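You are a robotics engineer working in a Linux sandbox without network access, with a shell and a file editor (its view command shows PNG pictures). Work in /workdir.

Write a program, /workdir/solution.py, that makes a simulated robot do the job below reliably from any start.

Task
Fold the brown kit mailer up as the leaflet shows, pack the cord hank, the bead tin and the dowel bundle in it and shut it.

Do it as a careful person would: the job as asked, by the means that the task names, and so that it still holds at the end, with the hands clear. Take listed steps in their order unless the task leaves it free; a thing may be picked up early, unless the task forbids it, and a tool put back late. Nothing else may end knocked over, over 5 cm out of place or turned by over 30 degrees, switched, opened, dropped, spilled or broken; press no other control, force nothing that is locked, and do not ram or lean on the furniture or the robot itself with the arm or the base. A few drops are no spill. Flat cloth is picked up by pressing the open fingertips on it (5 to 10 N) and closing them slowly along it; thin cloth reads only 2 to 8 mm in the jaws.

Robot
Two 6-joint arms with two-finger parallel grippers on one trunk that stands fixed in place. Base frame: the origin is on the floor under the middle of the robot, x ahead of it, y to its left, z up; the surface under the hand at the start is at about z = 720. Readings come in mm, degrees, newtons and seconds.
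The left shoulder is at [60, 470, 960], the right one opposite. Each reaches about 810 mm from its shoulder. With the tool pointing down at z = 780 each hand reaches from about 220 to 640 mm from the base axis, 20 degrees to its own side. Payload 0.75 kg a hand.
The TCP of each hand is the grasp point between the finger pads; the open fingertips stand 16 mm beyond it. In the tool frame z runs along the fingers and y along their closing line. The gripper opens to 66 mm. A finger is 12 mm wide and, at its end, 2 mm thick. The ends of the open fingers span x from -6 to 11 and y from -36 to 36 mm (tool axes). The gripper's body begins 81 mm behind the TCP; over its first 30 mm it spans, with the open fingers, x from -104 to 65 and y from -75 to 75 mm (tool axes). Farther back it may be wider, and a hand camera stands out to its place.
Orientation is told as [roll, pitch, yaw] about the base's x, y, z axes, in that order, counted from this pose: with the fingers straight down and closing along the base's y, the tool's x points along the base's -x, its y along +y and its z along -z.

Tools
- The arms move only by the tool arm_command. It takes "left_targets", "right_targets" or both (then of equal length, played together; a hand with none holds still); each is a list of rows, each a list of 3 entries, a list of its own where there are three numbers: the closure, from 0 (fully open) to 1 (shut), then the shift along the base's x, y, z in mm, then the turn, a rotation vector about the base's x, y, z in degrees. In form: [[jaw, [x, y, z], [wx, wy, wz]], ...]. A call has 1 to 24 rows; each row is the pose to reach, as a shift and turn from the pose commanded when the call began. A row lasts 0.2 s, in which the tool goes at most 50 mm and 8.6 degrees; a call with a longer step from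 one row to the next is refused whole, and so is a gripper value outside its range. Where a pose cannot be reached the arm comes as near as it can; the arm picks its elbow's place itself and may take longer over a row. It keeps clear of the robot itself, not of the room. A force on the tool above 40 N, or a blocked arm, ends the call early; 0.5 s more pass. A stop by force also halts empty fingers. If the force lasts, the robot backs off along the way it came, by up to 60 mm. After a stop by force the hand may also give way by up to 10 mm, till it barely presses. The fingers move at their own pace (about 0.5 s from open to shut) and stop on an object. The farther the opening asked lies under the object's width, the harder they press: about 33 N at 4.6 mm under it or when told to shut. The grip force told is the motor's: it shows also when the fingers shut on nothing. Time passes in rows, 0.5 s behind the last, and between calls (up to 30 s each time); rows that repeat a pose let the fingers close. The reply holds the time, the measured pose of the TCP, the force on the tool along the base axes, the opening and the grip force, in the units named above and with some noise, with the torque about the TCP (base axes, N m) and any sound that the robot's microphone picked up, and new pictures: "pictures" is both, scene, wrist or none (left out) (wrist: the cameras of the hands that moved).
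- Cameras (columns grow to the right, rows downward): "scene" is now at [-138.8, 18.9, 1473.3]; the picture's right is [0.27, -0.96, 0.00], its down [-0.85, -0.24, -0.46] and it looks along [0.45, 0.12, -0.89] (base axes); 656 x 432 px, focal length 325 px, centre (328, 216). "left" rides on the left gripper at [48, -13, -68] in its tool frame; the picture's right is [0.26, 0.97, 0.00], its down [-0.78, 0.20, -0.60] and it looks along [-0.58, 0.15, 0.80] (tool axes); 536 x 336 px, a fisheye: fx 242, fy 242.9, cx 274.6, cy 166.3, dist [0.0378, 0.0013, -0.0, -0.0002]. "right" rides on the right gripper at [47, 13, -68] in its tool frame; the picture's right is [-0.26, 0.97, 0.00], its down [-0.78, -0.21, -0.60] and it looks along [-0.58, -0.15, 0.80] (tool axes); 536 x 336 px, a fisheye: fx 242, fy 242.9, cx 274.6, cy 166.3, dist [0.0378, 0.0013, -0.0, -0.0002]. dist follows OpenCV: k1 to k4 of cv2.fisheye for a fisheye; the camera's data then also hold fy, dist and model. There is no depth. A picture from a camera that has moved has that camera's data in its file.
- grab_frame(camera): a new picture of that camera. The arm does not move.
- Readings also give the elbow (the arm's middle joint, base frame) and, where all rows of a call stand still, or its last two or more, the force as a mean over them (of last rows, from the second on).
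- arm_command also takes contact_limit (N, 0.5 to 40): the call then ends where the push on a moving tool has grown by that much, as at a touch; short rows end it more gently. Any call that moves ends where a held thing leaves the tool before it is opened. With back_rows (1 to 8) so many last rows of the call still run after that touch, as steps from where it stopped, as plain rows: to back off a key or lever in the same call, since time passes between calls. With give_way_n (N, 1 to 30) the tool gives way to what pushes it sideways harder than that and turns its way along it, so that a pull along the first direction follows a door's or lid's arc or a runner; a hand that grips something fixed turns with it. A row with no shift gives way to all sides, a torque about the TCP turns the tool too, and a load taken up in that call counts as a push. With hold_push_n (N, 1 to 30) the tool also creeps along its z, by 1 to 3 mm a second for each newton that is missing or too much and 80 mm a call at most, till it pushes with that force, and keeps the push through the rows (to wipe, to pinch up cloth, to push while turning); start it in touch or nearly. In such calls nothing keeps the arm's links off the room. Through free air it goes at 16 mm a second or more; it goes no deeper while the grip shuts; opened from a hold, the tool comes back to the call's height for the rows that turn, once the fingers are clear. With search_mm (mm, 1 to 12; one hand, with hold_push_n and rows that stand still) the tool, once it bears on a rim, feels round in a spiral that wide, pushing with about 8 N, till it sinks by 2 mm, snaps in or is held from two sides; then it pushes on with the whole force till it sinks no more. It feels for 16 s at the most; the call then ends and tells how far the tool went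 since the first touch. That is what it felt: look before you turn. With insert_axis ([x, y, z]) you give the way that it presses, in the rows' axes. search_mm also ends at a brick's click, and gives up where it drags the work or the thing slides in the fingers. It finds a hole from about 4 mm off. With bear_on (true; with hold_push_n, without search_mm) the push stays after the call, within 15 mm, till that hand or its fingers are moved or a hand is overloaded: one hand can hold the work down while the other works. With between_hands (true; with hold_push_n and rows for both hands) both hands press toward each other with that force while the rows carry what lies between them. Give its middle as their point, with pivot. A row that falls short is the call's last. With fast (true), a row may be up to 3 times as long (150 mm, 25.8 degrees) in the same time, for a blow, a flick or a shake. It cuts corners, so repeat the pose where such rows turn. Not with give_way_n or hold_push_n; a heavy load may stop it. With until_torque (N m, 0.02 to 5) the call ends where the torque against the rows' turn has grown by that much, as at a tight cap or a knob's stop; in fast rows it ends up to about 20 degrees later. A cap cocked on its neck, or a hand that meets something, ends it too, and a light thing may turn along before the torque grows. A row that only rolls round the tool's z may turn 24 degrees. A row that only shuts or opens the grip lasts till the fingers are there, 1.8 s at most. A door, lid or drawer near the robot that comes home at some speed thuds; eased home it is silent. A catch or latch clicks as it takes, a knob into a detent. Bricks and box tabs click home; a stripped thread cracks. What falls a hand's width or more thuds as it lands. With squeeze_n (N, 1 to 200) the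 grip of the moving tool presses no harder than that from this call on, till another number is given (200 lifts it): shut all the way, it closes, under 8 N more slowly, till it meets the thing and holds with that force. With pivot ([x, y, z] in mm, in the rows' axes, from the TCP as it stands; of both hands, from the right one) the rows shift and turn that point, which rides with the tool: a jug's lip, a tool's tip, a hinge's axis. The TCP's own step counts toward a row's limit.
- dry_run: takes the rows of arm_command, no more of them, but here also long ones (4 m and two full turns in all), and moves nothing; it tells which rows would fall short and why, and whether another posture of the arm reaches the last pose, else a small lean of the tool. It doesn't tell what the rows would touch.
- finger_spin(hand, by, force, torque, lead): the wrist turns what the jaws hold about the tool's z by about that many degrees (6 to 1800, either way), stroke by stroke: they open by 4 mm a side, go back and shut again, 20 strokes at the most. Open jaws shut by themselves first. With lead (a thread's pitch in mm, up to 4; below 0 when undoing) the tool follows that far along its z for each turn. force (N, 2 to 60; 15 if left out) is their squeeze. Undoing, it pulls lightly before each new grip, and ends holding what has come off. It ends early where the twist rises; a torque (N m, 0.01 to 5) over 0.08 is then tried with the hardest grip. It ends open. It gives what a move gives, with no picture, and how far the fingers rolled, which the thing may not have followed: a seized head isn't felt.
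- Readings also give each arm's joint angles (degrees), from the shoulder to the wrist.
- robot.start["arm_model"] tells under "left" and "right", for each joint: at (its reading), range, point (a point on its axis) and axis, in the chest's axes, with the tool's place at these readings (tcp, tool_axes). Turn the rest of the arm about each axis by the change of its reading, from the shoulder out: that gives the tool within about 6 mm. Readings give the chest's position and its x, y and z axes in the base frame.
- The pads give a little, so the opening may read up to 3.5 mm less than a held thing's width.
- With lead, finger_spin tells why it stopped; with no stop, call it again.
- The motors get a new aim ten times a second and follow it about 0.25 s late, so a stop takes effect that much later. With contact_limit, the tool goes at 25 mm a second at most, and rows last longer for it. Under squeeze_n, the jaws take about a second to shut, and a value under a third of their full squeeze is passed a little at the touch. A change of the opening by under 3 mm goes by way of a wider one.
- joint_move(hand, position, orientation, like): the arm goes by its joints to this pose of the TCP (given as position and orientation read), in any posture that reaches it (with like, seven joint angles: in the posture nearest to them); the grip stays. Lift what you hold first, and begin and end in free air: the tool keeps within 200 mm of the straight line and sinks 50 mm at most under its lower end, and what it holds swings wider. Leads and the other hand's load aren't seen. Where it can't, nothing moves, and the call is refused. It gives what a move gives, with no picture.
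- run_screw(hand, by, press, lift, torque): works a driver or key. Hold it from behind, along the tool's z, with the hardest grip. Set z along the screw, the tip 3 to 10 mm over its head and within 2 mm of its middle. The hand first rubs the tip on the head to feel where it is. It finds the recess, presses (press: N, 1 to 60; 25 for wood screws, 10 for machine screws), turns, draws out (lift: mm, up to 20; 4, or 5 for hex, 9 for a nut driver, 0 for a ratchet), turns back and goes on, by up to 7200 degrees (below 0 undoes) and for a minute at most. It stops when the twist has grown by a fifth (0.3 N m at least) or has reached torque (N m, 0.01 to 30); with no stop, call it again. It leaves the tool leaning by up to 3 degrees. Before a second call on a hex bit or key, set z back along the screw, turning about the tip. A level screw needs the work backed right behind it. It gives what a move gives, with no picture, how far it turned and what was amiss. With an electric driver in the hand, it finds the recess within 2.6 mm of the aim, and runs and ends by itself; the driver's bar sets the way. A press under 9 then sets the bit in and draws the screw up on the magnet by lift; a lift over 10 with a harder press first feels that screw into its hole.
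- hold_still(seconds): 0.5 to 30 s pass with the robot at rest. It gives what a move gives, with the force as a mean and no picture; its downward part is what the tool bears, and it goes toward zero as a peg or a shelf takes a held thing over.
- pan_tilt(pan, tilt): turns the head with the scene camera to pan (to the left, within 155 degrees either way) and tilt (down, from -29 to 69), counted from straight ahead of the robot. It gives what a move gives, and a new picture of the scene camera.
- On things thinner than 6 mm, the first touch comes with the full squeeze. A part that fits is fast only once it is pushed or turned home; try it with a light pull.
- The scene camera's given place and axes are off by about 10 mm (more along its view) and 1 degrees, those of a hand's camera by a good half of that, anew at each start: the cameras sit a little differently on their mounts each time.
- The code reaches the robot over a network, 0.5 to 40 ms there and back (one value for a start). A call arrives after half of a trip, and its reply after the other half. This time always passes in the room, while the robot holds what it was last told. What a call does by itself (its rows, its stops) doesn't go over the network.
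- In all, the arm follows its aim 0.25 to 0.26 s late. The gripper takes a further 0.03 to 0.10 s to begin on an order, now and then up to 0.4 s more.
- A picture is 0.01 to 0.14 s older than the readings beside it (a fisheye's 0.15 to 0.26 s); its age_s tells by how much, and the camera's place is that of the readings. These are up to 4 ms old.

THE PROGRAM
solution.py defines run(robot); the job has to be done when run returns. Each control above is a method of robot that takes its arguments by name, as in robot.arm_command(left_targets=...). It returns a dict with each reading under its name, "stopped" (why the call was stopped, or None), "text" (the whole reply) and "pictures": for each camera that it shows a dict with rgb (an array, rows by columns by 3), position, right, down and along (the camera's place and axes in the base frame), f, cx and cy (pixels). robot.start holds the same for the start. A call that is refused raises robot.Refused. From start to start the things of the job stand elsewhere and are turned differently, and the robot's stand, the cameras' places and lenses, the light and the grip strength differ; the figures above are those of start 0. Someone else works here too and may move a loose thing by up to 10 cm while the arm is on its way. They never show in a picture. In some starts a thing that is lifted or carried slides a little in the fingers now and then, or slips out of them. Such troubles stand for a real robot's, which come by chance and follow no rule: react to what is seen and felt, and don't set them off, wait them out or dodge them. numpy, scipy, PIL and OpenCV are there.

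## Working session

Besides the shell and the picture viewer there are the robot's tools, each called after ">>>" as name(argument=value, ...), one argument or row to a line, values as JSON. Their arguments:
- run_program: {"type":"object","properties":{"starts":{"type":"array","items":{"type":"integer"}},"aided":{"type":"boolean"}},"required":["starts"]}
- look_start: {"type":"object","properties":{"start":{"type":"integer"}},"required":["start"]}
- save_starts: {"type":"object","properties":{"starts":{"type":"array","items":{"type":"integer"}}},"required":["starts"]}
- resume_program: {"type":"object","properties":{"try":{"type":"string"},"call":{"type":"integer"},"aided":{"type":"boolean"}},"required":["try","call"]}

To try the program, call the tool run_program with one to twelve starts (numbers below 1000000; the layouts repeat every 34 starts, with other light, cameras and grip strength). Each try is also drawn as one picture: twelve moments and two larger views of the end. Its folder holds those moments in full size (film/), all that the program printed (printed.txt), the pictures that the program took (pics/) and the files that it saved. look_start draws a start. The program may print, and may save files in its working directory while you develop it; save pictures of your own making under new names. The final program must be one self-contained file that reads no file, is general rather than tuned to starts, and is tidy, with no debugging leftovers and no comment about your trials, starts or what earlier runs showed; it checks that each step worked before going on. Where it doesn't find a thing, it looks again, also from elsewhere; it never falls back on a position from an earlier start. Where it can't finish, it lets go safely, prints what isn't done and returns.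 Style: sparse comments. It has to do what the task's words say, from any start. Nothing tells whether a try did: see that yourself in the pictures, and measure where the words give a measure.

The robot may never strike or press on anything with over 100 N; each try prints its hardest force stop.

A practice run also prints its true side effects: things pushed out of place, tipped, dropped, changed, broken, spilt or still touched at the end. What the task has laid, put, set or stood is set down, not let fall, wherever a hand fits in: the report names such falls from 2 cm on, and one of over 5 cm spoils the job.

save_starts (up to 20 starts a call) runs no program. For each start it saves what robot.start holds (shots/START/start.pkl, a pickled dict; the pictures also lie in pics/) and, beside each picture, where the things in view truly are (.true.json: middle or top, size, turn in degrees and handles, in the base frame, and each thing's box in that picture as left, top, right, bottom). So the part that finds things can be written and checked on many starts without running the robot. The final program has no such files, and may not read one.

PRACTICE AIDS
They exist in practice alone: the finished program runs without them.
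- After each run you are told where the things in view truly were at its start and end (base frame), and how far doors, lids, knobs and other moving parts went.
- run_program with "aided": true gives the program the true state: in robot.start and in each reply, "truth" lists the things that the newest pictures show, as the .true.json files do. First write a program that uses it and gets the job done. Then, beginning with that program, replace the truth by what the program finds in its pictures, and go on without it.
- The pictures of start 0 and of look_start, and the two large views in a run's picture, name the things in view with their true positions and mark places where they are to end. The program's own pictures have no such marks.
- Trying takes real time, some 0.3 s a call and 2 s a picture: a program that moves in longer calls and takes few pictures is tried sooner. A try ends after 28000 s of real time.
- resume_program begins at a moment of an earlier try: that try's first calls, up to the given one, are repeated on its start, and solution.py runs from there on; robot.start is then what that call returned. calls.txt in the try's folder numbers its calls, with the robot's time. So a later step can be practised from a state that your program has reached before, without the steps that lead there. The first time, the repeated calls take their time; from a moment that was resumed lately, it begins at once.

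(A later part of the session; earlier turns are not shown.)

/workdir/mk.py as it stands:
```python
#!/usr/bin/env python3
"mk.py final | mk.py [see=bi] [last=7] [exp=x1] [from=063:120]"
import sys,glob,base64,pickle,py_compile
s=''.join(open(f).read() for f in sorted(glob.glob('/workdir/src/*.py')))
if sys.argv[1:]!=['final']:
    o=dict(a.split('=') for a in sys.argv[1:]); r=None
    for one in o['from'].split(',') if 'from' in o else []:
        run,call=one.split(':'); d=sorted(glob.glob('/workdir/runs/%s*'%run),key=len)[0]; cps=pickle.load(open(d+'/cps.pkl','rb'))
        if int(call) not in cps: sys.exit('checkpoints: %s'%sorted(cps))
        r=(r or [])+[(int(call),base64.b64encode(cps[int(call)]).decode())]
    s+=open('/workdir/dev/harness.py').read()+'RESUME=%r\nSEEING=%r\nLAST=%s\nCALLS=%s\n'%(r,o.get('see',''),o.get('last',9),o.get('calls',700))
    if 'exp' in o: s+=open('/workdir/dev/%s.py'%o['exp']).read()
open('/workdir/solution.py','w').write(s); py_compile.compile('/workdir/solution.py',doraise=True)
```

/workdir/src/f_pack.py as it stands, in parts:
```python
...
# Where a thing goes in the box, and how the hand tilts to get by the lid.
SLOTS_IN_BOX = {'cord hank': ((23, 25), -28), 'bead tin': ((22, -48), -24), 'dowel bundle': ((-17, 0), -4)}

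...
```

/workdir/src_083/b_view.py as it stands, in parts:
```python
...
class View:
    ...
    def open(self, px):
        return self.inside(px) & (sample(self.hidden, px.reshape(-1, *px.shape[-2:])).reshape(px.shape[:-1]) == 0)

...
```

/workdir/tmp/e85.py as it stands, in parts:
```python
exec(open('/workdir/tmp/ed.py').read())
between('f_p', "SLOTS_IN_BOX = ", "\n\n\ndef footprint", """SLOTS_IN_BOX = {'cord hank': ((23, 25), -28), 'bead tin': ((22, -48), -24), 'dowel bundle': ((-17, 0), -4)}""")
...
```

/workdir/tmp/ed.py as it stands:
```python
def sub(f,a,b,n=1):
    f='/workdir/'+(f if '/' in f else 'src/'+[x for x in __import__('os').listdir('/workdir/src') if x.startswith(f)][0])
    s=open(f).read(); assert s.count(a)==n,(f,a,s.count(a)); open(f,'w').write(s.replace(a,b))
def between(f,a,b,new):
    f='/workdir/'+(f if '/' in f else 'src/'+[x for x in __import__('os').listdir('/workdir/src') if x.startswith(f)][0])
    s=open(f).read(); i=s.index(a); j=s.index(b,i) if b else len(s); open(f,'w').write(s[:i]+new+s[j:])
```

```bash
cd /workdir && cat src/e_fold.py
```

```text
# ---------------------------------------------------------------- folding
# A crease keeps a little over half of the angle that it was bent to, so flaps are bent well past square.

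class Folder(Bench):
    def drag(self, goal, force=11.):
        """Slides the mailer over the table with both hands pressed on it. Leaning fingers would jam."""
        hands, start = self.hands, self.box
        self.press_card(goal, force)
        at, aim = {h: self.tip(h) for h in SIDE}, goal.values()
        marks = np.array([start.local(hands[h].pose()[0]) for h in SIDE])
        for _ in range(3):
            self.box = Frame(*aim)
            try:
                hands.move({h: [self.pose(h, at[h], push=-force * UP)] for h in SIDE}, step=8, swing=3)
            finally:
                now = np.array([hands[h].pose()[0] for h in SIDE])
                yaw = atan2(*(now[0] - now[1])[1::-1]) - atan2(*(marks[0] - marks[1])[1::-1])
                self.box = Frame(*(now.mean(0) - rz(yaw) @ marks.mean(0))[:2], yaw)
            miss = goal.values() - self.box.values()
            if np.abs(miss * (1, 1, 2)).max() < 5:
                break
            aim = aim + .8 * miss
        self.leave_card()

    def carry(self, goal):
        """Slides the box by its front wall."""
        def astride(hand, y, z, jaw, pitch=4.):
            return self.pose(hand, (-54 - z * cos(self.angles['front']) - (pitch - 4) / 2, y, z), 28, pitch, -90, jaw)

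        def way_in(hand):
            return astride(hand, 10, 100, 30, 16), astride(hand, -10, 72, 30, 16), astride(hand, -20, 48, 30, 14), astride(hand, -25, 39, 30)

        hand, go = max(SIDE, key=lambda h: min(self.hands[h].margin(w.p, w.R) for w in way_in(h))), self.hands.go
        ways = way_in(hand)
        self.travel({hand: ways[0]})
        self.hands.reach(hand, ways[1])
        self.hands.reach(hand, *ways[2:])
        go(hand, ways[3]._replace(jaw=0), rest=3, squeeze_n=33)
        if not 1 < self.hands[hand].gap < 7:
            raise Trouble('the fingers missed the front wall')
        self.box = goal
        ways = way_in(hand)
        go(hand, ways[3]._replace(jaw=0), step=12, swing=3)
        go(hand, ways[3], rest=2)
        go(hand, ways[2], ways[0])

    def pry_start(self, hand, x, rim):
        return self.pose(hand, (x, rim + 10, 42), 6, jaw=56, finger=OUT)

    def pry(self, hand, x, crease, length, top, force):
        """Catches the rim of a flap that lies flat and lifts it, pressing toward its crease."""
        def finger(r, z, push=(0, 0, 0)):
            return self.pose(hand, (x, crease + r, z), 6, jaw=56, push=push, finger=OUT)

        def where():
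            return self.tip(hand, OUT) - (0, crease, 0)

        def arc(a, lift, down=0.):
            # The arm is stiffest along itself, so the push leans that way.
            out, up = OUT * cos(a) + UP * sin(a), UP * cos(a) - OUT * sin(a)
            return finger(radius * cos(a), ground + radius * sin(a), lift * up - force * (1 - a / 170) * (out - (.3, 0, 0)) - down * UP)

        self.hands.reach(hand, self.pry_start(hand, x, crease + length), finger(length + 10, 9))
        self.hands.go(hand, finger(length + 10, 0), finger(length + 10, 0, -5 * UP), step=4)
        radius, ground = length - 1, where()[2]
        if ground > 5:
            raise Trouble('the %s fingertip did not get down to the table' % hand)
        for _ in range(2):
            self.hands.go(hand, arc(0, 0, 3.5), step=3)
            x, radius, ground = where()
        if not -12 < radius - length < 7:
            raise Trouble("the %s hand missed a flap's rim" % hand)
        angle, lift, first = 0., 2., [arc(0, 0)]
        for _ in range(12):
            by = min(18, top + 3 - angle)
            self.hands.go(hand, *first, *[arc(angle + by * f / 3, lift) for f in (1, 2, 3)], step=30)
            _, r, z = where() - ground * UP
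            if np.hypot(r, z) < radius - 5 - angle / 4:
                raise Trouble('a flap slid off the %s fingertip' % hand)
            angle, lift, first = atan2(z, r), np.clip(lift + .08 * (angle + by - atan2(z, r)) - .4, 0, 5), []
            if angle > top - 4:
                break
        self.lift(hand, (0, 14, 8))

    def pinch(self, hand, panel, at, angles, toward, jaw=0., push=(0, 0, 0), back=0., way_up=-1):
        """The fingertips on either face of a panel, at a point of the flat blank, pointing nearest to toward."""
        flip = vec(1, SIDE[hand], 1)
        p, R = folded(angles)[panel]
        y, z = R[:, 2] * SIDE[hand] * way_up, flip * toward
        z = unit(z - (z @ y) * y)
        return Way(self.box(p + R @ (flip * (*at, CARD / 2)) - back * z), self.box.R @ np.c_[np.cross(y, z), y, z],
                   jaw, self.box.R @ (flip * push))

    def behind_lid(self, hand, b, y=75., gap=3., radius=102., force=0.):
        """One finger behind the lid; the other, in front of it, ends in the notch between wing and ear."""
        lean, roll = (np.interp(b, (0, 30, 60, 90, 110, 130, 145, 157), values) for values in
                      ((57, 57, 51, 45, 45, 35, 23, 15), (-180, -145, -114, -90, -50, -20, -5, -5)))
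        normal = vec(sin(b), 0, -cos(b))
        return self.pose(hand, vec(54 + radius * cos(b), y, radius * sin(b)) + gap * normal, lean, 0, roll, 60,
                         -force * normal, normal + 1e-3 * OUT)

    def lift_lid(self):
        """Gets a finger under a wing and brings lid and back wall half up."""
        hand, other, go = 'right', 'left', self.hands.go

        def beside(y, z):
            return self.pose(hand, (174, y, z), 57, 0, -180, 60, finger=OUT)

        if self.angles['right wing'] < 10 and self.angles['back'] < 8:
            self.hold(other, (165, 40), 35, force=16, also=self.pry_start(hand, 174, 132))
            for top in (22, 32):
                self.pry(hand, 174, 82, 50, top, 9.5)
            self.angles['right wing'] = 14
            self.unpin((0, 10, 30))
        depth = np.interp(self.angles['right wing'], (14, 28), (106, 92))
        self.hold(other, (-5, 20), 25, 5, -90, 17, also=beside(152, 45))
        self.hands.reach(hand, beside(148, 16), beside(143, 6))
        go(hand, beside(128, 3), beside(114, 3), beside(depth, 3), step=5)
        if self.tip(hand, OUT)[1] > 121:
            raise Trouble('the finger did not get under the wing')
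        go(hand, *[self.behind_lid(hand, b, np.interp(b, (2, 16), (depth - 4, 75)), 0, np.interp(b, (10, 45), (120, 105)))
                   for b in (5, 10, 18, 30, 45, 60, 70, 80)], step=12)
        self.hands.wait(2)
        go(hand, *[self.behind_lid(hand, b) for b in (60, 45, 35)], self.behind_lid(hand, 35, 165, 10), step=20)
        self.angles.update(back=34, lid=8)
        self.unpin((0, 15, 28))

    def raise_back(self):
        hand, other, start, go = 'right', 'left', self.angles['back'], self.hands.go
        wing = self.angles['right wing']

        def pinched(bend, jaw=0., back=0.):
            return self.pinch(hand, 'right wing', (168, 104), dict(self.angles, **{'right wing': bend}), (0, -.85, -.5), jaw, back=back, way_up=1)

        def pushed(b, force=0., gap=2.):
            return self.behind_lid(hand, b, 73, gap, np.interp(b, (45, 85), (102, 82)), force * b / 150)

        self.hold(other, (-5, 155), 35, 0, -180, 20, also=self.behind_lid(hand, start, 175, 20))
        go(hand, pushed(start, gap=20), free=.4)
        go(hand, *[pushed(b, 3) for b in (*np.arange(start, 110, 15), 110, 120, 130, 140, 147)], step=15)
        self.hands.wait(30)
        go(hand, *map(pushed, (140, 130, 120, 110, 100, 90, 82)), pushed(82, gap=10), step=25)
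        self.angles['back'] = 84
        self.follow()
        if wing > 5:
            # Left bent, the wing would stand in the side wall's way.
            go(hand, pinched(wing, 50), free=.4)
            go(hand, pinched(wing), pinched(wing), pinched(-wing), rest=5, squeeze_n=33)
            go(hand, pinched(0), pinched(0, 40), pinched(0, 40), pinched(0, 40, 70))
            self.angles['right wing'] = 3
        else:
            go(hand, self.behind_lid(hand, 82, 170, 10))
        self.unpin()

    def lift_front(self):
        """Gets a finger under a front ear and brings the front wall half up by it."""
        hand, other, go = 'right', 'left', self.hands.go
        ear = hand + ' front ear'

        def pinched(b, jaw=0., back=0., force=0., bend=None):
            angles = {'front': b, ear: np.interp(b, (10, 80), (42, 30)) if bend is None else bend}
            return self.pinch(hand, ear, (-88, 112), angles, (0, -.65, -.75), jaw, force * vec(sin(b), 0, cos(b)), back)

        def beside(y, z, lean=56., jaw=56.):
            return self.pose(hand, (-88, y, z), lean, 0, 0, jaw, finger=OUT)

        flat = self.angles[ear] < 10 and self.angles['front'] < 8
        self.hold(other, (-22, 20), 40, 5, -180, 17, also=self.pry_start(hand, -77, 139) if flat else beside(160, 45))
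        if flat:
            self.pry(hand, -77, 90, 49, 45, 7)
            self.follow()
        self.hands.reach(hand, beside(155, 35), beside(152, 10), beside(146, 4))
        go(hand, beside(120, 4), beside(118, 5, 48, 30), pinched(0, 30), pinched(0), step=8, rest=3, squeeze_n=25)
        if self.hands[hand].gap < 1:
            raise Trouble('the fingers missed the front ear')
        go(hand, *[pinched(b, force=4 * min(1, b / 15)) for b in (8, 15, 22, 35, 50, 65, 80, 95)], step=10)
        self.hands.wait(3)
        go(hand, pinched(70), pinched(45, bend=20), pinched(45, 30, bend=20), pinched(45, 30, 45, bend=20), step=20)
        self.angles.update({'front': 38, ear: 20})
        self.unpin((0, 15, 28))

    def before_front(self, hand, b, y, force=0., gap=3.):
        at = vec(-54 - 46 * cos(b) - gap * sin(b), y, CARD / 2 + 46 * sin(b) - gap * cos(b))
        return self.pose(hand, at, 22, np.interp(b, (70, 130), (4, 14)), -90, push=force * b / 150 * vec(sin(b), 0, cos(b)))

    def raise_front(self):
        hand, other, start = 'right', 'left', self.angles['front']
        entry = self.pose(hand, (-54 - 57 * cos(start) - 16, -40, max(10, 38 * sin(start) - 8)), 22, 4, -90)
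        self.hold(other, (16, 120), 40, 5, -180, 20, also=shifted(entry, 50 * UP))
        self.hands.reach(hand, entry)
        self.hands.go(hand, *[self.before_front(hand, b, -40, 4) for b in (*np.arange(start + 12, 136, 15), 145)], step=12)
        self.hands.wait(30)
        self.hands.go(hand, *[self.before_front(hand, b, -40) for b in (135, 120, 105, 90, 75)], step=25)
        self.angles['front'] = 86
        self.lift(hand, (-5, 0, 45))
        self.unpin()

    def square_walls(self, hand):
        """A wall stays a few degrees toward where it was last pushed. Leaning out, its ears would stop the side walls."""
        go = self.hands.go
        self.pin_base(OTHER[hand], self.behind_lid(hand, 76, 175, 18))
        go(hand, self.behind_lid(hand, 76, 73, 18, 82), free=.4)
        go(hand, *[self.behind_lid(hand, b, 73, 2, 82, force) for b, force in ((80, 0), (93, 1))], step=8, rest=4)
        go(hand, self.behind_lid(hand, 78, 73, 14, 82), self.behind_lid(hand, 78, 175, 14), step=25)
        self.travel({hand: shifted(self.before_front(hand, 78, 55, 0, 14), 45 * UP)})
        self.hands.reach(hand, self.before_front(hand, 78, 55, 0, 14))
        go(hand, self.before_front(hand, 92, 55, 2), step=6, rest=4)
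        go(hand, self.before_front(hand, 78, 55, 0, 10), shifted(self.before_front(hand, 78, 55, 0, 14), 45 * UP), step=20)
        self.angles.update(front=87, back=85)
        self.unpin((0, 10, 85))

    def pin_base(self, hand, also):
        self.hold(hand, (0, 38), 15, 10, 180, 18, 90, also)

    def turn_ears(self, hand, walls):
        """The finger pushes low and far out; higher up it would bend the wall and jam the ear on the table."""
        for wall in walls:
            (s, pitch), name = (1, 12) if wall == 'back' else (-1, 0), '%s %s ear' % (hand, wall)

            def pushed(e, force=1.5):
                r, z = np.interp(e, (30, 110), (41, 38)), np.interp(e, (0, 72, 135), (15, 22, 13)) if force else 15
                at = s * (54 - r * sin(e) + 3 * cos(e)), 90 + r * cos(e) + 3 * sin(e), z
                return self.pose(hand, at, 50, pitch, -180, push=force * vec(-s * cos(e), -sin(e), min(0, 2 * cos(e))))

            def beside(x, y, z):
                return self.pose(hand, (s * x, y, z), 50, pitch, -180)

            start, out = min(self.angles[name], 0), 4 + 45 * cos(self.angles[wall]) if wall == 'back' else 0
            if wall == walls[0]:
                self.pin_base(OTHER[hand], beside(77 + out, 166, 40))
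            self.hands.reach(hand, beside(77 + out, 166, 40))
            self.hands.go(hand, shifted(pushed(start - 30, 0), out * self.box.R[:, 0]), step=20)
            self.hands.go(hand, *map(pushed, (start, 18, 36, 54, 72)), step=12)
            if np.linalg.norm(self.hands[hand].miss()) > 16:
                raise Trouble('the %s is stuck' % name)
            self.hands.go(hand, *map(pushed, (90, 108, 122, 140 + 2 * s)), step=15)
            self.hands.wait(15)
            self.hands.go(hand, *[pushed(e, 0) for e in (115, 90, 65)], beside(15, 170, 45), step=25)
            self.angles[name] = 84
            self.follow()
        self.unpin((0, 10, 85))

    def pry_side(self, hand):
        self.pin_base(OTHER[hand], self.pry_start(hand, 0, 213))
        self.pry(hand, 0, 155, 58, 46, 9.5)
        self.angles[hand + ' inner'] = 14
        self.unpin((0, 10, 85))

    def crease_side(self, hand):
        """Gets a finger under the side wall's rim, stands the wall up and bends it over.
        The finger bears close to the two creases at the top, or only the farther one would give."""
        go = self.hands.go

        def beside(y, z):
            return self.pose(hand, (0, y, z), 48, jaw=60, finger=OUT)

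        def under(outer, bend, r, force=2.):
            a = outer + bend
            at = 93.2 + 58 * cos(outer) + r * cos(a) + 2 * sin(a), CARD / 2 + 58 * sin(outer) + r * sin(a) - 2 * cos(a)
            return self.pose(hand, (0, *at), min(57, 48 + outer / 3), jaw=60, push=force * vec(0, -sin(a), cos(a)), finger=OUT)

        self.pin_base(OTHER[hand], beside(228, 45))
        self.hands.reach(hand, beside(227, 14), beside(223, 4))
        go(hand, beside(209, 3), beside(200, 6), step=8, squeeze_n=35)
        go(hand, *[under(*a) for a in ((3, 20, 45), (15, 20, 38), (30, 19, 32), (45, 18, 26), (60, 17, 23))], step=10)
        self.follow()
        go(hand, under(75, 17, 22), under(87, 20, 22, 3), under(89, 45, 22, 5), under(89, 70, 23, 6), under(89, 97, 25, 6), step=6)
        self.hands.wait(2)
        go(hand, under(86, 75, 27, 0), under(70, 55, 32, 0), under(48, 42, 38, 0), under(30, 35, 46, 0), step=15)
        self.angles.update({hand + ' outer': 48, hand + ' top': 50, hand + ' inner': 20})
        self.unpin((0, 10, 85))

    def astride(self, hand, y, z, jaw, lean, pitch, inward=0., down=0.):
        return self.pose(hand, (-4, y, z), lean, pitch, 0, jaw, (0, -inward, -down), OUT)

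    def roll_over(self, hand):
        """Rolls the inner wall over the ears. The inner finger bears far from the creases, which are stiff."""
        go = self.hands.go

        def upright(b):
            return self.astride(hand, 93.2 + 46 * cos(b) + 1.4 * sin(b), 1.4 + 46 * sin(b), 60, 58, 0, 2.5 * sin(b), -2.5 * cos(b))

        def rolled(a, lean, pitch=22., radius=41.):
            y, z = 86.3 - radius * cos(a) - 1.4 * sin(a), 59.4 - radius * sin(a) + 1.4 * cos(a)
            jaw = (96 - y) / cos(lean)
            return self.astride(hand, 96, z - jaw * sin(lean), jaw, lean, pitch, 2)

        self.pin_base(OTHER[hand], self.astride(hand, 180, 50, 60, 58, 0))
        self.hands.reach(hand, self.astride(hand, 165, 34, 60, 58, 0), self.astride(hand, 140, 26, 60, 58, 0))
        go(hand, *map(upright, (50, 65, 80, 89)), step=10, squeeze_n=35)
        self.follow()
        go(hand, rolled(-12, 36, 0), rolled(0, 22, 6), rolled(20, 17, 16), rolled(40, 13), step=8, swing=5)
        self.follow()
        self.unpin((0, 22, 85))
        go(hand, rolled(55, 4), rolled(68, -3), step=5, swing=4)
        self.angles.update({hand + ' outer': 90, hand + ' top': 75, hand + ' inner': 100})
        self.latch(hand)

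    def latch(self, hand):
        """Shuts the fingers on the doubled wall and draws the tabs down into their slots."""
        go, arm = self.hands.go, self.hands[hand]

        def gripped(z, jaw=0., down=0., lean=2.):
            return self.pose(hand, (-4, 90.3, z), lean, 22, 0, jaw, (0, 0, -down))

        self.hands.heard = ''
        if self.tip(hand)[2] > 60:
            self.travel({hand: gripped(95, 40)})
            self.hands.reach(hand, gripped(72, 40))
            go(hand, gripped(32, 40), step=12)
        else:
            go(hand, self.astride(hand, 96, 27, 20, 0, 22, 1), self.astride(hand, 95, 29, 15, 2, 22, 1), step=4)
        for height in (30, 20):
            go(hand, gripped(height, 14), gripped(height), rest=5, squeeze_n=20)
            for force in (12, 18, 22, 26, 26):
                z = self.tip(hand)[2]
                if self.hands.heard.count('click') > 1 or z < 12:
                    break
                go(hand, gripped(z - 1, 0, force), step=3, rest=2)
            way = Way(*arm.pose(), 0)
            go(hand, way, way._replace(jaw=18), rest=1)
            if 'click' in self.hands.heard:
                self.latched.add(hand)
                break
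        go(hand, gripped(self.tip(hand)[2], 30), gripped(85, 34))

    def roll_side(self, hand):
        outer, bend = self.angles[hand + ' outer'], self.angles[hand + ' top'] + self.angles[hand + ' inner']
        (self.latch if outer > 78 and bend > 160 else self.roll_over if outer > 25 and bend > 42 else
         self.crease_side if outer + bend > 8 else self.pry_side)(hand)

    def press_ridge(self, hand, at, lean, pitch, force, also=None):
        """Sets the breadth of the shut fingertips across a side wall's ridge."""
        def above(z, down=0.):
            return self.pose(hand, (*at, z), lean, pitch, -90, push=(0, -down * lean / 150, -down))

        self.travel({hand: above(95), **({OTHER[hand]: also} if also else {})})
        self.hands.reach(hand, above(72))
        self.hands.go(hand, above(63), above(63, 7), step=3, rest=1)
        self.pin = hand, self.hands[hand].pose()[0]
        if not 56 < self.tip(hand)[2] < 72:
            raise Trouble("the %s hand missed the side wall's ridge" % hand)
        self.hands.go(hand, above(63, force), rest=3)

    def seat_side(self, hand):
        self.press_ridge(hand, (0, 87), 3, 16, 20)
        self.unpin((0, 0, 30))

    def steady(self, hand, also, force=21.):
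        self.press_ridge(hand, (-13, 90.5), 23, 11, force, also)

    def fold_tuck(self, hand):
        """Folds the flap well short of square: its spring against the front wall is what keeps the lid down.
        A lid that hangs over the box is first drawn back by it."""
        start, lid = self.angles['tuck'], self.angles['lid']

        def pinched(t, jaw=0., back=0., lid=lid if lid < 15 else 0):
            angles = dict(self.angles, tuck=t, lid=lid)
            toward = -cos(21) * OUT - sin(21) * folded(angles)['tuck'][1][:, 0]
            return self.pinch(hand, 'tuck', (247, 62), angles, toward, jaw, back=back, way_up=1)

        self.steady(OTHER[hand], pinched(start, 44, 90, lid))
        self.hands.reach(hand, pinched(start, 44, 30, lid))
        self.hands.reach(hand, pinched(start, 44, lid=lid))
        self.hands.go(hand, pinched(start, lid=lid), rest=3, squeeze_n=33)
        if not 1 < self.hands[hand].gap < 7:
            raise Trouble('the fingers missed the tuck flap')
        if lid >= 15:
            self.hands.go(hand, *[pinched(start, lid=a) for a in (*np.arange(lid - 12, -10, -12), -14)], step=15, rest=8)
            self.angles['lid'] = 5
        self.hands.go(hand, *map(pinched, (*np.arange(start + 15, 110, 15), 117)))
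        self.hands.wait(2)
        self.hands.go(hand, *map(pinched, (100, 85, 66)), pinched(66, 30), rest=2)
        self.hands.go(hand, pinched(66, 30, 70))
        self.angles['tuck'] = 62
        self.unpin()

    def crease_wing(self, hand):
        """Starts the fold in a pinch. Pushed while it is flat, the wing would take the lid along."""
        name, start = hand + ' wing', self.angles[hand + ' wing']

        def pinched(e, jaw=0., back=0.):
            toward = -cos(59) * vec(-sin(e), cos(e), 0) - sin(59) * UP
            return self.pinch(hand, name, (176, 114), dict(self.angles, **{name: e}), toward, jaw, back=back)

        self.steady(OTHER[hand], pinched(start, 40, 75))
        self.hands.reach(hand, pinched(start, 40, 40))
        self.hands.reach(hand, pinched(start, 40))
        self.hands.go(hand, pinched(start), rest=3, squeeze_n=33)
        if not 1 < self.hands[hand].gap < 7:
            raise Trouble('the fingers missed the ' + name)
        self.hands.go(hand, *map(pinched, (*np.arange(start + 10, 60, 10), 66)), step=8, swing=5)
        self.hands.wait(2)
        self.hands.go(hand, *map(pinched, (56, 46, 38)), pinched(38, 24), rest=2)
        self.hands.go(hand, pinched(38, 24, 60))
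        self.angles[name] = 36
        self.unpin()

    def fold_wing(self, hand, top):
        name, flip, start = hand + ' wing', vec(1, SIDE[hand], 1), self.angles[hand + ' wing']

        def pushed(e, force=2., gap=2.):
            p, R = folded(dict(self.angles, **{name: e}))[name]
            at = flip * (p + R @ (flip * (166, 117, -gap)))
            at[0] -= force * np.interp(e, (65, 90, 150), (4.5, 0, -2.6))
            return self.pose(hand, at, 65, 0, 180, push=force * (R[:, 2] * flip - max(0, cos(e)) * UP))

        self.steady(OTHER[hand], pushed(start, 0, 70))
        self.hands.reach(hand, pushed(start, 0, 24))
        self.hands.go(hand, *[pushed(e) for e in (start, 45, 65, 90, 110, 125, 138, top) if e >= start], step=12)
        self.hands.wait(8)
        self.hands.go(hand, *[pushed(e, 0) for e in (125, 100, 75)], pushed(75, 0, 60), step=25)
        self.angles[name] = 88
        self.unpin()

    def shut(self, hand):
        """Takes lid and tuck flap between the fingers like a roof, steers the flap behind the front wall, presses."""
        flip, go = vec(1, SIDE[hand], 1), self.hands.go

        def roof(slope, tuck, rafter=33., back=90., wider=0.):
            half = (180 - tuck) / 2
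            ridge = vec(54 + 58 * cos(back) - 104.7 * cos(slope), 55, CARD / 2 + 58 * sin(back) + 104.7 * sin(slope))
            middle = vec(cos(slope + half), 0, -sin(slope + half))
            y, z = -SIDE[hand] * vec(sin(slope + half), 0, cos(slope + half)), flip * (cos(60) * middle - sin(60) * OUT)
            return Way(self.box(flip * (ridge + (rafter * cos(half) - 4) * middle)), self.box.R @ np.c_[np.cross(y, z), y, z],
                       min(66, 2 * rafter * sin(half) + CARD * cos(half) + wider))

        def pressed(slope, roll, jaw, force=0.):
            R = roof(55 - roll, 110).R
            p = self.box(flip * (54 - 74 * cos(slope) + 1.4 * sin(slope), 55, 60 + 74 * sin(slope) + 1.4 * cos(slope)))
            return Way(p - R[:, 1] * np.sign(R[:, 1] @ self.box.R[:, 0]) * jaw / 2, R, jaw, -force * UP)

        slope = 180 - self.angles['back'] - self.angles['lid']
        way = roof(slope, self.angles['tuck'], 31, self.angles['back'], 14)
        self.steady(OTHER[hand], shifted(way, -90 * way.R[:, 2]), 16)
        self.hands.reach(hand, shifted(way, -35 * way.R[:, 2]))
        go(hand, way)
        go(hand, roof(slope - 7, 100, 31, 87), step=10)
        for to in (70, 55, 42, 32, 20):
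            go(hand, roof(to, 110), step=10, free=.3)
            if to == 32:
                self.unpin((0, 30, 25))
        go(hand, pressed(16, 20, 42, 1), pressed(10, 5, 56, 2), step=8)
        go(hand, pressed(5, 0, 64, 3), pressed(0, 0, 64, 5), step=8)
        go(hand, pressed(0, 0, 64, 12))
        self.hands.wait(20)
        self.angles.update(lid=90, tuck=89, back=90)
        go(hand, pressed(0, 0, 64), pressed(25, 0, 64), step=10)

    def press_lid(self, hand):
        def above(z, down=0.):
            return self.pose(hand, (-30, 10, z), 20, 10, push=(0, 0, -down))
        self.travel({hand: above(125)})
        self.hands.go(hand, above(105), free=.6)
        self.hands.go(hand, above(61, 2), above(61, 12), step=6)
        self.hands.wait(20)
        self.angles.update(lid=90, tuck=89, back=90)
        self.hands.go(hand, above(61), above(100), step=10)
```

```bash
cd /workdir && python3 - <<'E'
exec(open('/workdir/tmp/ed.py').read())
sub('f_pack', "{'cord hank': ((23, 25), -28), 'bead tin': ((22, -48), -24)", "{'cord hank': ((23, -25), -28), 'bead tin': ((22, 48), -24)")
E
./mk.py && time python3 dev/dry.py 0 4 7 9 11 15 23 30 32 2>&1 | tail -40; cat dev/harness.py; cat dev/c.sh
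```

```text
0 348 calls 914 s cpu 11: park dowe [ 355 -247    6]>[ 360 -290    0]; park cord [363 245 143]>[360 320   0]; roll_over hands 15; put hands 12; put hands 11
4 350 calls 926 s cpu 11: park cord [635 168  73]>[530 230  90]; park bead [604 278  96]>[560 320   0]; roll_over hands 15
7 350 calls 921 s cpu 11: park dowe [ 448 -257   89]>[ 450 -320    0]; park cord [456 221 -76]>[460 290   0]; roll_over hands 15; put hands 12; put hands 11
9 341 calls 913 s cpu 10: park dowe [ 532 -147  -83]>[ 540 -270   45]; roll_over hands 15; put hands 12; put hands 11
11 339 calls 917 s cpu 10: park dowe [ 408 -199  103]>[ 410 -290    0]; roll_over hands 15
15 353 calls 946 s cpu 11: park cord [ 404  172 -134]>[400 290   0]; park bead [480  22  38]>[530 230   0]; roll_over hands 15; put hands 12; put hands 11
23 351 calls 929 s cpu 11: park dowe [ 438 -190  140]>[ 440 -290    0]; park bead [ 433  296 -180]>[430 320   0]; roll_over hands 15
30 342 calls 927 s cpu 10: park dowe [ 479 -193  166]>[ 520 -280   45]; roll_over hands 15; put hands 12; put hands 11
32 350 calls 924 s cpu 10: park cord [ 580  199 -103]>[530 230  90]; park bead [309 169  80]>[310 290   0]; roll_over hands 15


import pickle, base64, zlib, traceback, sys, time
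np.set_printoptions(precision=1, suppress=True, linewidth=200)
def note(*a):
    with open('out.txt', 'a') as f: f.write(' '.join(map(str, a)) + '\n')
def panel_name(n):
    n = n.replace('brown kit mailer', '').strip()
    return n.replace('outer wall', 'outer').replace('wall top', 'top').replace('inner wall', 'inner').replace(' wall', '').replace(' flap', '').replace('lid wing', 'wing')
def short(n):
    return {'front':'F','back':'B','lid':'Lid','tuck':'Tk'}.get(n) or n.replace('left ','l').replace('right ','r').replace('front ear','FE').replace('back ear','BE').replace('outer','O').replace('top','T').replace('inner','I').replace('wing','W')
def print(*a):
    note('PRINT', *a)
class Spy:
    def __init__(s, robot):
        s._r, s.start, s.Refused, s.n, s.log, s.truth, s.J, s.clock = robot, robot.start, robot.Refused, 0, [], {}, None, 0
        s.see(robot.start)
    def see(s, r):
        for t in r.get('truth') or []: s.truth[t['name']] = dict(t, call=s.n)
    def __getattr__(s, k):
        def call(**kw):
            r = getattr(s._r, k)(**kw); s.n += 1; s.see(r); s.clock = r.get('clock', s.clock)
            f, where = sys._getframe(1), []
            while f:
                if f.f_code.co_name not in ('send','move','go','call','run','<lambda>','<module>','<listcomp>','ensure','handle','wait','look','dev_run') and f.f_code.co_filename == sys._getframe(0).f_code.co_filename: where.append('%s:%d' % (f.f_code.co_name, f.f_lineno))
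                f = f.f_back
            J, tips = s.J, {}
            if J and J.box and 'left_position' in r:
                for h in SIDE:
                    a = J.hands[h]; tips[h] = (J.box.local(a.pose(inverse(h, *read_pose(r, h)))[0]), J.box.local(a.pose(a.aim)[0]), np.array(r.get(h + '_mean force', r[h + '_contact_force'])) @ J.box.R, r[h + '_finger_gap'], h + '_targets' in kw)
            ex = [l for l in r['text'].split('\n') if not l.startswith(('left_','right_','chest','head','clock','right joints','left joints','stops so far','taken','picture'))]
            s.log.append(dict(n=s.n, k=k, where=where, tips=tips, ex=ex, truth={t['name']: t for t in r.get('truth') or []}, clock=s.clock, box=J.box.values() if J and J.box else None,
                              joints={h: dict(q=inverse(h, *read_pose(r, h)), aim=a.aim.copy(), lead=a.lead.copy(), push=a.push.copy(), drift=a.drift.copy(), moved=h + '_targets' in kw, rows=len(kw.get(h + '_targets', ()))) for h, a in J.hands.arms.items()} if J and 'left_position' in r else None))
            if ex and any(ex): note('   !!', s.n, where[:3], ex)
            return r
        return call
def pack_view(v):
    d = {k: x for k, x in v.__dict__.items() if k not in ('rgb', 'red', 'brown', 'arm', 'data', 'tones', 'colours', 'hidden') and not k.startswith('_')}
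    d['arm'] = dict(v.arm.__dict__) if v.arm else None
    d['data'] = dict(v.data, rgb=cv2.imencode('.png', np.asarray(v.data['rgb'], np.uint8))[1])
    return d
class Dev(Job):
    shift, stage = np.zeros(3), 0
    def true_box(s):
        t = s.robot.truth.get('brown kit mailer')
        return None if t is None else vec(t['centre'][0], t['centre'][1], t['yaw'] + 90) + s.shift
    def true_angles(s, since=6):
        return {panel_name(n): t['now'] for n, t in s.robot.truth.items() if 'now' in t and 'mailer' in n and t['call'] >= s.robot.n - since}
    def true_place(s, name):
        t = s.robot.truth.get(name)
        return None if t is None else vec(t['centre'][0], t['centre'][1], t['yaw']) + s.shift
    def record(s, kind, views, **more):
        pickle.dump(dict(views=[pack_view(v) for v in views], truth=s.robot.truth, n=s.robot.n, shift=s.shift, box=s.box.values(), angles=dict(s.angles),
                         places={k: p.values() for k, p in s.places.items()}, hands={h: dict(s.hands[h].__dict__) for h in SIDE}, scene_pose=s.scene_pose, **more),
                    open('%s_%03d.pkl' % (kind, s.robot.n), 'wb'))
    def calibrate(s):
        Job.calibrate(s)
        s.shift = np.zeros(3)
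        if s.true_box() is not None: s.shift = s.box.values() - s.true_box()
        note('calibrated', s.box.values(), 'shift', s.shift)
    def fit(s, views, changed):
        s.record('box', views, changed=changed)
        true = s.true_angles()
        t0 = time.process_time(); box, angles = Job.fit(s, views, changed); t0 = time.process_time() - t0
        err = box.values() - s.true_box() if s.robot.truth else np.zeros(3)
        note('%3d seen' % s.robot.n, np.round(box.values()), 'err %s' % err if np.abs(err * (1, 1, 2)).max() > 4 else '', 's%.2f' % s.share,
             ' '.join('%s=%.0f%s' % (short(k), a, '(%.0f)' % true[k] if k in true else '') for k, a in angles.items() if k in changed or abs(a - true.get(k, a)) > 9))
        return box, angles
    def observe(s, *changed):
        views = Job.observe(s, *changed)
        s.checkpoint()
        if s.robot.n > CALLS: raise SystemExit('call cap')
        return views
    def search(s, names, views):
        views = Job.search(s, names, views); s.record('survey', views)
        note('%3d search' % s.robot.n, len(views), *['%s %.2f %s' % (n[:4], find_thing(views, n, *WORK_AREA)[0], np.round(s.places[n].values() - (0 if s.true_place(n) is None else s.true_place(n)))) for n in names])
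        return views
    def locate(s, name, views):
        s.record('thing', views, name=name); Job.locate(s, name, views)
        note('%3d locate' % s.robot.n, name, np.round(s.places[name].values()), s.true_place(name))
    def checkpoint(s):
        s.robot.saved[s.robot.n] = zlib.compress(pickle.dumps(freeze({k: v for k, v in s.__dict__.items() if k not in ('robot', 'hands')}) | {'arms': {h: s.hands[h].__dict__ for h in SIDE}, 'TRUTH': s.robot.truth}))
        pickle.dump(s.robot.saved, open('cps.pkl', 'wb'))
def freeze(o):
    if isinstance(o, Frame): return ('FRAME', o.values())
    if isinstance(o, dict): return {k: freeze(v) for k, v in o.items()}
    if isinstance(o, tuple): return tuple(freeze(v) for v in o)
    return o
def thaw(o):
    if isinstance(o, tuple) and len(o) == 2 and isinstance(o[0], str) and o[0] == 'FRAME': return Frame(*o[1])
    if isinstance(o, dict): return {k: thaw(v) for k, v in o.items()}
    if isinstance(o, tuple): return tuple(thaw(v) for v in o)
    return o
def run(robot):
    if RESUME: robot.start['pictures'] = {h: dict(position=[0,0,0], right=[1,0,0], down=[0,1,0], along=[0,0,1]) for h in SIDE}
    spy = Spy(robot); spy.saved = {}; J = spy.J = Dev(spy); t0 = time.time()
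    if RESUME:
        spy.n, st = min([(n, pickle.loads(zlib.decompress(base64.b64decode(b)))) for n, b in RESUME], key=lambda c: sum(np.abs(c[1]['arms'][h]['q'] - J.hands[h].q).sum() for h in SIDE))
        for h in SIDE: J.hands[h].__dict__.update(st['arms'][h])
        spy.truth = dict(st.pop('TRUTH'), **spy.truth); del st['arms']; J.__dict__.update(thaw(st))
    try:
        if 'main' in globals(): main(J)
        else:
            for J.stage in range(J.stage, min(LAST + 1, len(Job.STEPS))):
                note('== %s  call %d clock %.0f real %.0f' % (Job.STEPS[J.stage][0], spy.n, spy.clock, time.time() - t0))
                Job.STEPS[J.stage][1](J)
                if J.stage == 0: J.stage = 1; J.checkpoint()
            note('== END call %d clock %.0f real %.0f' % (spy.n, spy.clock, time.time() - t0))
    except (Trouble, SystemExit) as t: note('GAVE UP', t)
    except Exception: note('CRASH', ' / '.join(l.strip() for l in traceback.format_exc().split('\n')[-8:] if '~~' not in l))
    pickle.dump(spy.log, open('log.pkl', 'wb'))
#!/bin/bash
/workdir/dev/o.sh $1 ${2:-150} | grep -v -E 'held thing left|click|[0-9] place |calibrated|pegs' | sed -E 's/ true \[[^]]*\]//' | tr '\n' ';' | sed 's/####/\n##/g'; echo
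real	1m36.684s
user	1m32.887s
sys	0m0.111s
```

```bash
cd /workdir && cat src/c_blank.py src/c_panels.py
```

```text
# ---------------------------------------------------------------- the flat blank
# Box frame: origin under the base's middle, x toward the lid, y to the left.

RIM = [(269, 0), (269, 58), (266, 69), (259, 76), (250, 79), (217.5, 79), (217.5, 83.5), (211, 83.5), (192, 132),
       (159, 132), (135, 116), (122, 105), (116, 94), None, (109, 92), (108, 114), (93, 139), (61, 139), None,
       (55, 141), (55, 151), (51, 151), (48, 213), (40, 213), None, (15, 213), (0, 213), (-15, 213), None, (-40, 213),
       (-48, 213), (-51, 151), (-55, 151), (-55, 141), None, (-61, 139), (-93, 139), (-108, 114), (-109, 92),
       (-111, 88), (-111, 20)]
SLOTS = [(39, 85), (17, 85), (17, 89), (39, 89), None, (-17, 85), (-39, 85), (-39, 89), (-17, 89)]
OUTLINE = np.array([p for p in RIM if p] + [(p[0], -p[1]) for p in RIM[::-1] if p], float)


def rim_points(line, spacing=5.):
    points, normals = [], []
    for a, b in zip(line, line[1:]):
        if a and b and np.hypot(b[0] - a[0], b[1] - a[1]) > 6:
            a, b = vec(*a), vec(*b)
            t, n = unit(b - a), max(1, int(np.linalg.norm(b - a) / spacing))
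            for f in (np.arange(n) + .5) / n:
                p = a + 1.5 * t + (b - a - 3 * t) * f
                points += [(p[0], p[1], CARD), (p[0], -p[1], CARD)]
                normals += [(t[1], -t[0], 0), (t[1], t[0], 0)]
    return np.array(points), np.array(normals)


BLANK = rim_points(RIM + [None] + SLOTS)


class Frame:
    def __init__(self, x, y, yaw):
        self.x, self.y, self.yaw = x, y, yaw
        self.origin, self.R = vec(x, y, TABLE), rz(yaw)

    def __call__(self, *p):
        return self.origin + np.asarray(p[0] if len(p) == 1 else p, float) @ self.R.T

    def local(self, p):
        return (p - self.origin) @ self.R

    def values(self):
        return vec(self.x, self.y, self.yaw)


def search_blank(view, near, reach, yaws, scales=(1.,), cell=4.):
    """The place where the blank's shape best covers what looks like card."""
    span = int(300 / cell)
    grid = np.arange(-span - int(reach / cell), span + int(reach / cell) + 1) * cell
    seen = card_map(*view.plan(near[0] + grid, near[1] + grid, TABLE + CARD))
    best = (-np.inf,)
    for yaw in yaws:
        for scale in scales:
            shape = np.zeros((2 * span + 1,) * 2, np.uint8)
            corners = (OUTLINE @ rz(yaw)[:2, :2].T * scale / cell + span)[:, ::-1]
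            cv2.fillPoly(shape, [np.int32(corners * 16)], 1, shift=4)
            band = cv2.dilate(shape, np.ones((13, 13))) - cv2.erode(shape, np.ones((13, 13)))
            weight = np.float32(band * (2. * shape - 1) + .25 * shape)
            score = cv2.matchTemplate(seen, weight, cv2.TM_CCORR) / np.abs(weight).sum()
            i, j = np.unravel_index(score.argmax(), score.shape)
            if score[i, j] > best[0]:
                best = score[i, j], Frame(near[0] + grid[i + span], near[1] + grid[j + span], yaw), scale
    return best


def blank_edges(view, frame, pose, reach):
    """Points of the blank's rim, the pixels where they are found and the normals there."""
    points, out = frame(BLANK[0]), BLANK[1] @ frame.R.T
    points[:, 2] -= CARD / 2 * (((pose[0] - points) * out).sum(1) > 0)
    px, n = view.across(points, np.cross(out, UP), out, pose)
    s, tint, _ = steps(view.brown, px, n, reach)
    _, fall, level = steps(view.red, px, n, reach)
    off, at = peaks(s, tint if reach > 3 else np.where(tint > 2, fall, 0))
    ok = view.inside(px) & (tint[at] > 5) & (level[at] - fall[at] > .3 * level[at])
    return frame.local(points[ok]), (px + off[:, None] * n)[ok], n[ok]


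def edge_misses(view, frame, pose, edges):
    return ((view.project(frame(edges[0]), pose) - edges[1]) * edges[2]).sum(1)


def fit_camera(view, frame, pose, reaches=(18, 12, 8, 5, 3, 3)):
    """Moves the camera till the blank fits its picture; gives the pose and the edges that fit."""
    def moved(x):
        return pose[0] + x[3:], turn(x[:3]) @ pose[1]
    x = np.zeros(6)
    for reach in reaches:
        edges = blank_edges(view, frame, moved(x), reach)
        x = least_squares(lambda x: np.r_[edge_misses(view, frame, moved(x), edges) * 6 / reach, x[:3] / 4, x[3:] / 15],
                          x, loss='cauchy', max_nfev=12).x
    good = np.abs(edge_misses(view, frame, moved(x), edges)) < 1.2
    return moved(x), tuple(e[good] for e in edges), good.mean() if len(good) else 0.


def match_blank(view, frame):
    """Where a hand's camera stands in the box frame, or None."""
    _, found, scale = search_blank(view, frame.origin, 88, frame.yaw + np.arange(-12, 13, 3), (.9, .95, 1, 1.05, 1.1))
    back = frame.R @ found.R.T
    guess = frame.origin + back @ (view.p - found.origin) / scale, back @ view.R
    fits = [fit_camera(view, frame, pose) for pose in (guess, (view.p, view.R))]
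    (p, R), edges, share = max(fits, key=lambda f: len(f[1][0]))
    return (frame.local(p), frame.R.T @ R) if len(edges[0]) > 70 and share > .65 else None


# ---------------------------------------------------------------- calibration

def finger_edges(gap):
    """Outline of the fingertips in the tool frame: points, directions, outward directions."""
    lines = [((7.3, -.4, 15.6), (-.2, -.4, 15.6), (0, 0, 1), 5), ((-1.9, -.2, 13.6), (-13.4, 2.7, -20), (-1, 0, 0), 10),
             ((8.7, 1.8, 13.6), (14.3, 10.2, -10), (1, 0, 0), 10)]
    rows = []
    for s in (1, -1):
        for a, b, out, count in lines:
            a, b = (vec(p[0], s * (gap / 2 + p[1]), p[2]) for p in (a, b))
            rows += [(a + (b - a) * f, unit(b - a), out) for f in np.linspace(0, 1, count)]
    return tuple(np.array(column, float) for column in zip(*rows))


def match_fingers(views):
    """The fingertips' edges in pictures taken with the same opening."""
    view = views[0]
    image = np.mean([np.log(v.rgb.mean(-1) + 8) for v in views], 0)
    points, along, out = finger_edges(view.gap)
    p, R = view.seat
    px, n = view.across(points, along, out, view.seat)
    grid = np.arange(-15, 15.1, 1.25)
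    shifts = np.stack(np.meshgrid(grid, grid, grid), -1).reshape(-1, 3)
    px = view.project(points[None] - shifts[:, None], view.seat)
    x = shifts[np.minimum(sample(image, px + 2.5 * n) - sample(image, px - 2.5 * n), .7).sum(1).argmax()]
    for reach in (5, 3, 3):
        px, n = view.across(points, along, out, (p + x, R))
        s, fall, _ = steps(np.exp(image), px, n, reach)
        off, at = peaks(s, -fall)
        ok = fall[at] < -8
        edges = points[ok], (px + off[:, None] * n)[ok], n[ok]
        x = least_squares(lambda x: ((view.project(edges[0], (p + x, R)) - edges[1]) * edges[2]).sum(1), x, loss='cauchy').x
    return view, edges, x


def solve_calibration(hands, frame, matches, fingers, touches=()):
    """Joint offsets, camera mounts and the blank's place, from all pictures and touches at once."""
    spread = np.r_[np.tile(np.r_[1.5, 1, 1, 3, 2, 3, [.7] * 3, [6] * 3], 2), 30, 30, 5]
    start = np.r_[np.zeros(24), frame.values()]
    part = {'left': slice(0, 12), 'right': slice(12, 24)}
    marks = np.array([(x, y, z) for x in (-40, 40) for y in (-40, 40) for z in (0, 120)], float)

    def misses(x):
        box, out = Frame(*x[24:]), []
        for view, (p, R) in matches:
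            mine = x[part[view.arm.name]]
            told_p, told_R = view.placed(mine[:6], mine[6:])
            out.append((box.local(told_p + marks @ told_R.T) - p - marks @ R.T).ravel())
        return np.array(out)

    def residual(x):
        out = [misses(x).ravel() / 1.7, (x - start) / spread]
        for view, edges, _ in fingers:
            pose = view.seated(x[part[view.arm.name]][6:])
            out.append(((view.project(edges[0], pose) - edges[1]) * edges[2]).sum(1) / 1.5)
        for hand, q in touches:
            p, R = forward(hand, q + x[part[hand]][:6])
            out.append(np.repeat((p + R @ TIP)[2] - TABLE - CARD + .5, 10) / 1.5)
        return np.concatenate(out)

    x = start.copy()
    for view, _, shift in fingers:
        x[part[view.arm.name]][9:] = shift
    x = least_squares(residual, x, x_scale=spread, loss='soft_l1').x
    for h in SIDE:
        hands[h].offset, hands[h].mount = x[part[h]][:6], x[part[h]][6:]
    return Frame(*x[24:]), np.sqrt((misses(x) ** 2).mean(1))


# ---------------------------------------------------------------- the hinged panels

def mirrored(half):
    return half + [(x, -y) for x, y in half[::-1]]


def panel_table():
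    """name -> parent, a point of the crease, its axis and the outline, all as on the flat blank."""
    table = {
        'base': (None, (0, 0), (1, 0), mirrored([(-54, 93), (54, 93)])),
        'front': ('base', (-54, 0), (0, 1), mirrored([(-54, 90), (-111, 90)])),
        'back': ('base', (54, 0), (0, -1), mirrored([(54, 90), (112, 90)])),
        'lid': ('back', (112, 0), (0, -1), mirrored([(112, 82), (216.7, 82)])),
        'tuck': ('lid', (216.7, 0), (0, -1), mirrored([(216.7, 79), (250, 79), (259, 76), (266, 69), (269, 58)]))}
    for hand, s in SIDE.items():
        for name, parent, y, outline in (
                ('front ear', 'front', 90, [(-57, 90), (-61, 139), (-93, 139), (-108, 114), (-109, 90)]),
                ('back ear', 'back', 90, [(57, 90), (61, 139), (93, 139), (108, 114), (109, 90)]),
                ('outer', 'base', 93.2, [(-55, 93.2), (-55, 151.2), (55, 151.2), (55, 93.2)]),
                ('top', hand + ' outer', 151.2, [(-51, 151.2), (-51, 158.1), (51, 158.1), (51, 151.2)]),
                ('inner', hand + ' top', 158.1, [(-51, 158.1), (-48, 214), (48, 214), (51, 158.1)]),
                ('wing', 'lid', 82, [(114, 82), (116, 94), (122, 105), (135, 116), (159, 132), (192, 132), (211, 82)])):
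            table[hand + ' ' + name] = (parent, (0, s * y), (s, 0), [(x, s * y) for x, y in outline])
    return {name: (parent, vec(*at, CARD / 2), vec(*axis, 0), np.c_[outline, np.full(len(outline), CARD / 2)])
            for name, (parent, at, axis, outline) in table.items()}


PANELS = panel_table()


def folded(angles):
    """name -> shift and turn that take a panel from the flat blank to its place."""
    places = {None: (np.zeros(3), np.eye(3))}
    for name, (parent, at, axis, _) in PANELS.items():
        p, R = places[parent]
        bend = turn(axis * angles.get(name, 0.))
        places[name] = p + R @ (at - bend @ at), R @ bend
    del places[None]
    return places


# ---------------------------------------------------------------- room for the hands

def block(low, high, spacing=9.):
    """Points that fill the space between two sections (z, x from, x to, y from, y to)."""
    points = []
    for z, x0, x1, y0, y1 in np.linspace(low, high, int(abs(high[0] - low[0]) / spacing) + 2):
        xs, ys = (np.linspace(a, b, int(abs(b - a) / spacing) + 2) for a, b in ((x0, x1), (y0, y1)))
        points += [(x, y, z) for x in xs for y in ys]
    return np.array(points)


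SIZES = {'bead tin': (44, 44, 20), 'cord hank': (84, 41, 20), 'dowel bundle': (110, 25, 17)}
FINGER = [(15.6, -1.2, 8.3, -.4, 1.1), (-30, -17, 19, 3.6, 17.3), (-55, -24, 31, 4, 26), (-81, -24, 25, 4, 28)]
FINGER_POINTS = np.vstack([block(a, b) for a, b in zip(FINGER, FINGER[1:])])
BODY_POINTS = np.vstack([block((-81, -30, 22, -75, 75), (-111, -30, 22, -75, 75), 12),
                         block((-95, -104, 0, -26, 26), (-142, -104, 0, -26, 26), 12),
                         block((-64, 40, 66, -30, 30), (-95, 20, 66, -30, 30), 12),
                         block((-111, -36, 36, -36, 36), (-235, -36, 36, -36, 36), 20)])


def hand_points(way, load=None):
    """load: the size of a thing between the fingers."""
    finger = FINGER_POINTS + (0, (load[1] if load else way.jaw) / 2, 0)
    points = [finger, finger * (1, -1, 1), BODY_POINTS]
    if load:
        section = -load[0] / 2, load[0] / 2, -load[1] / 2, load[1] / 2
        points.append(TIP + block((-16, *section), (5, *section)))
    return way.p + (np.vstack(points) - TIP) @ way.R.T


def card_points(box, angles):
    points = []
    for name, (p, R) in folded(angles).items():
        (x0, y0, z), (x1, y1, _) = PANELS[name][3].min(0), PANELS[name][3].max(0)
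        points.append(p + np.unique(block((z, x0, x1, y0, y1), (z, x0, x1, y0, y1), 7), axis=0) @ R.T)
    return box(np.vstack(points))
```

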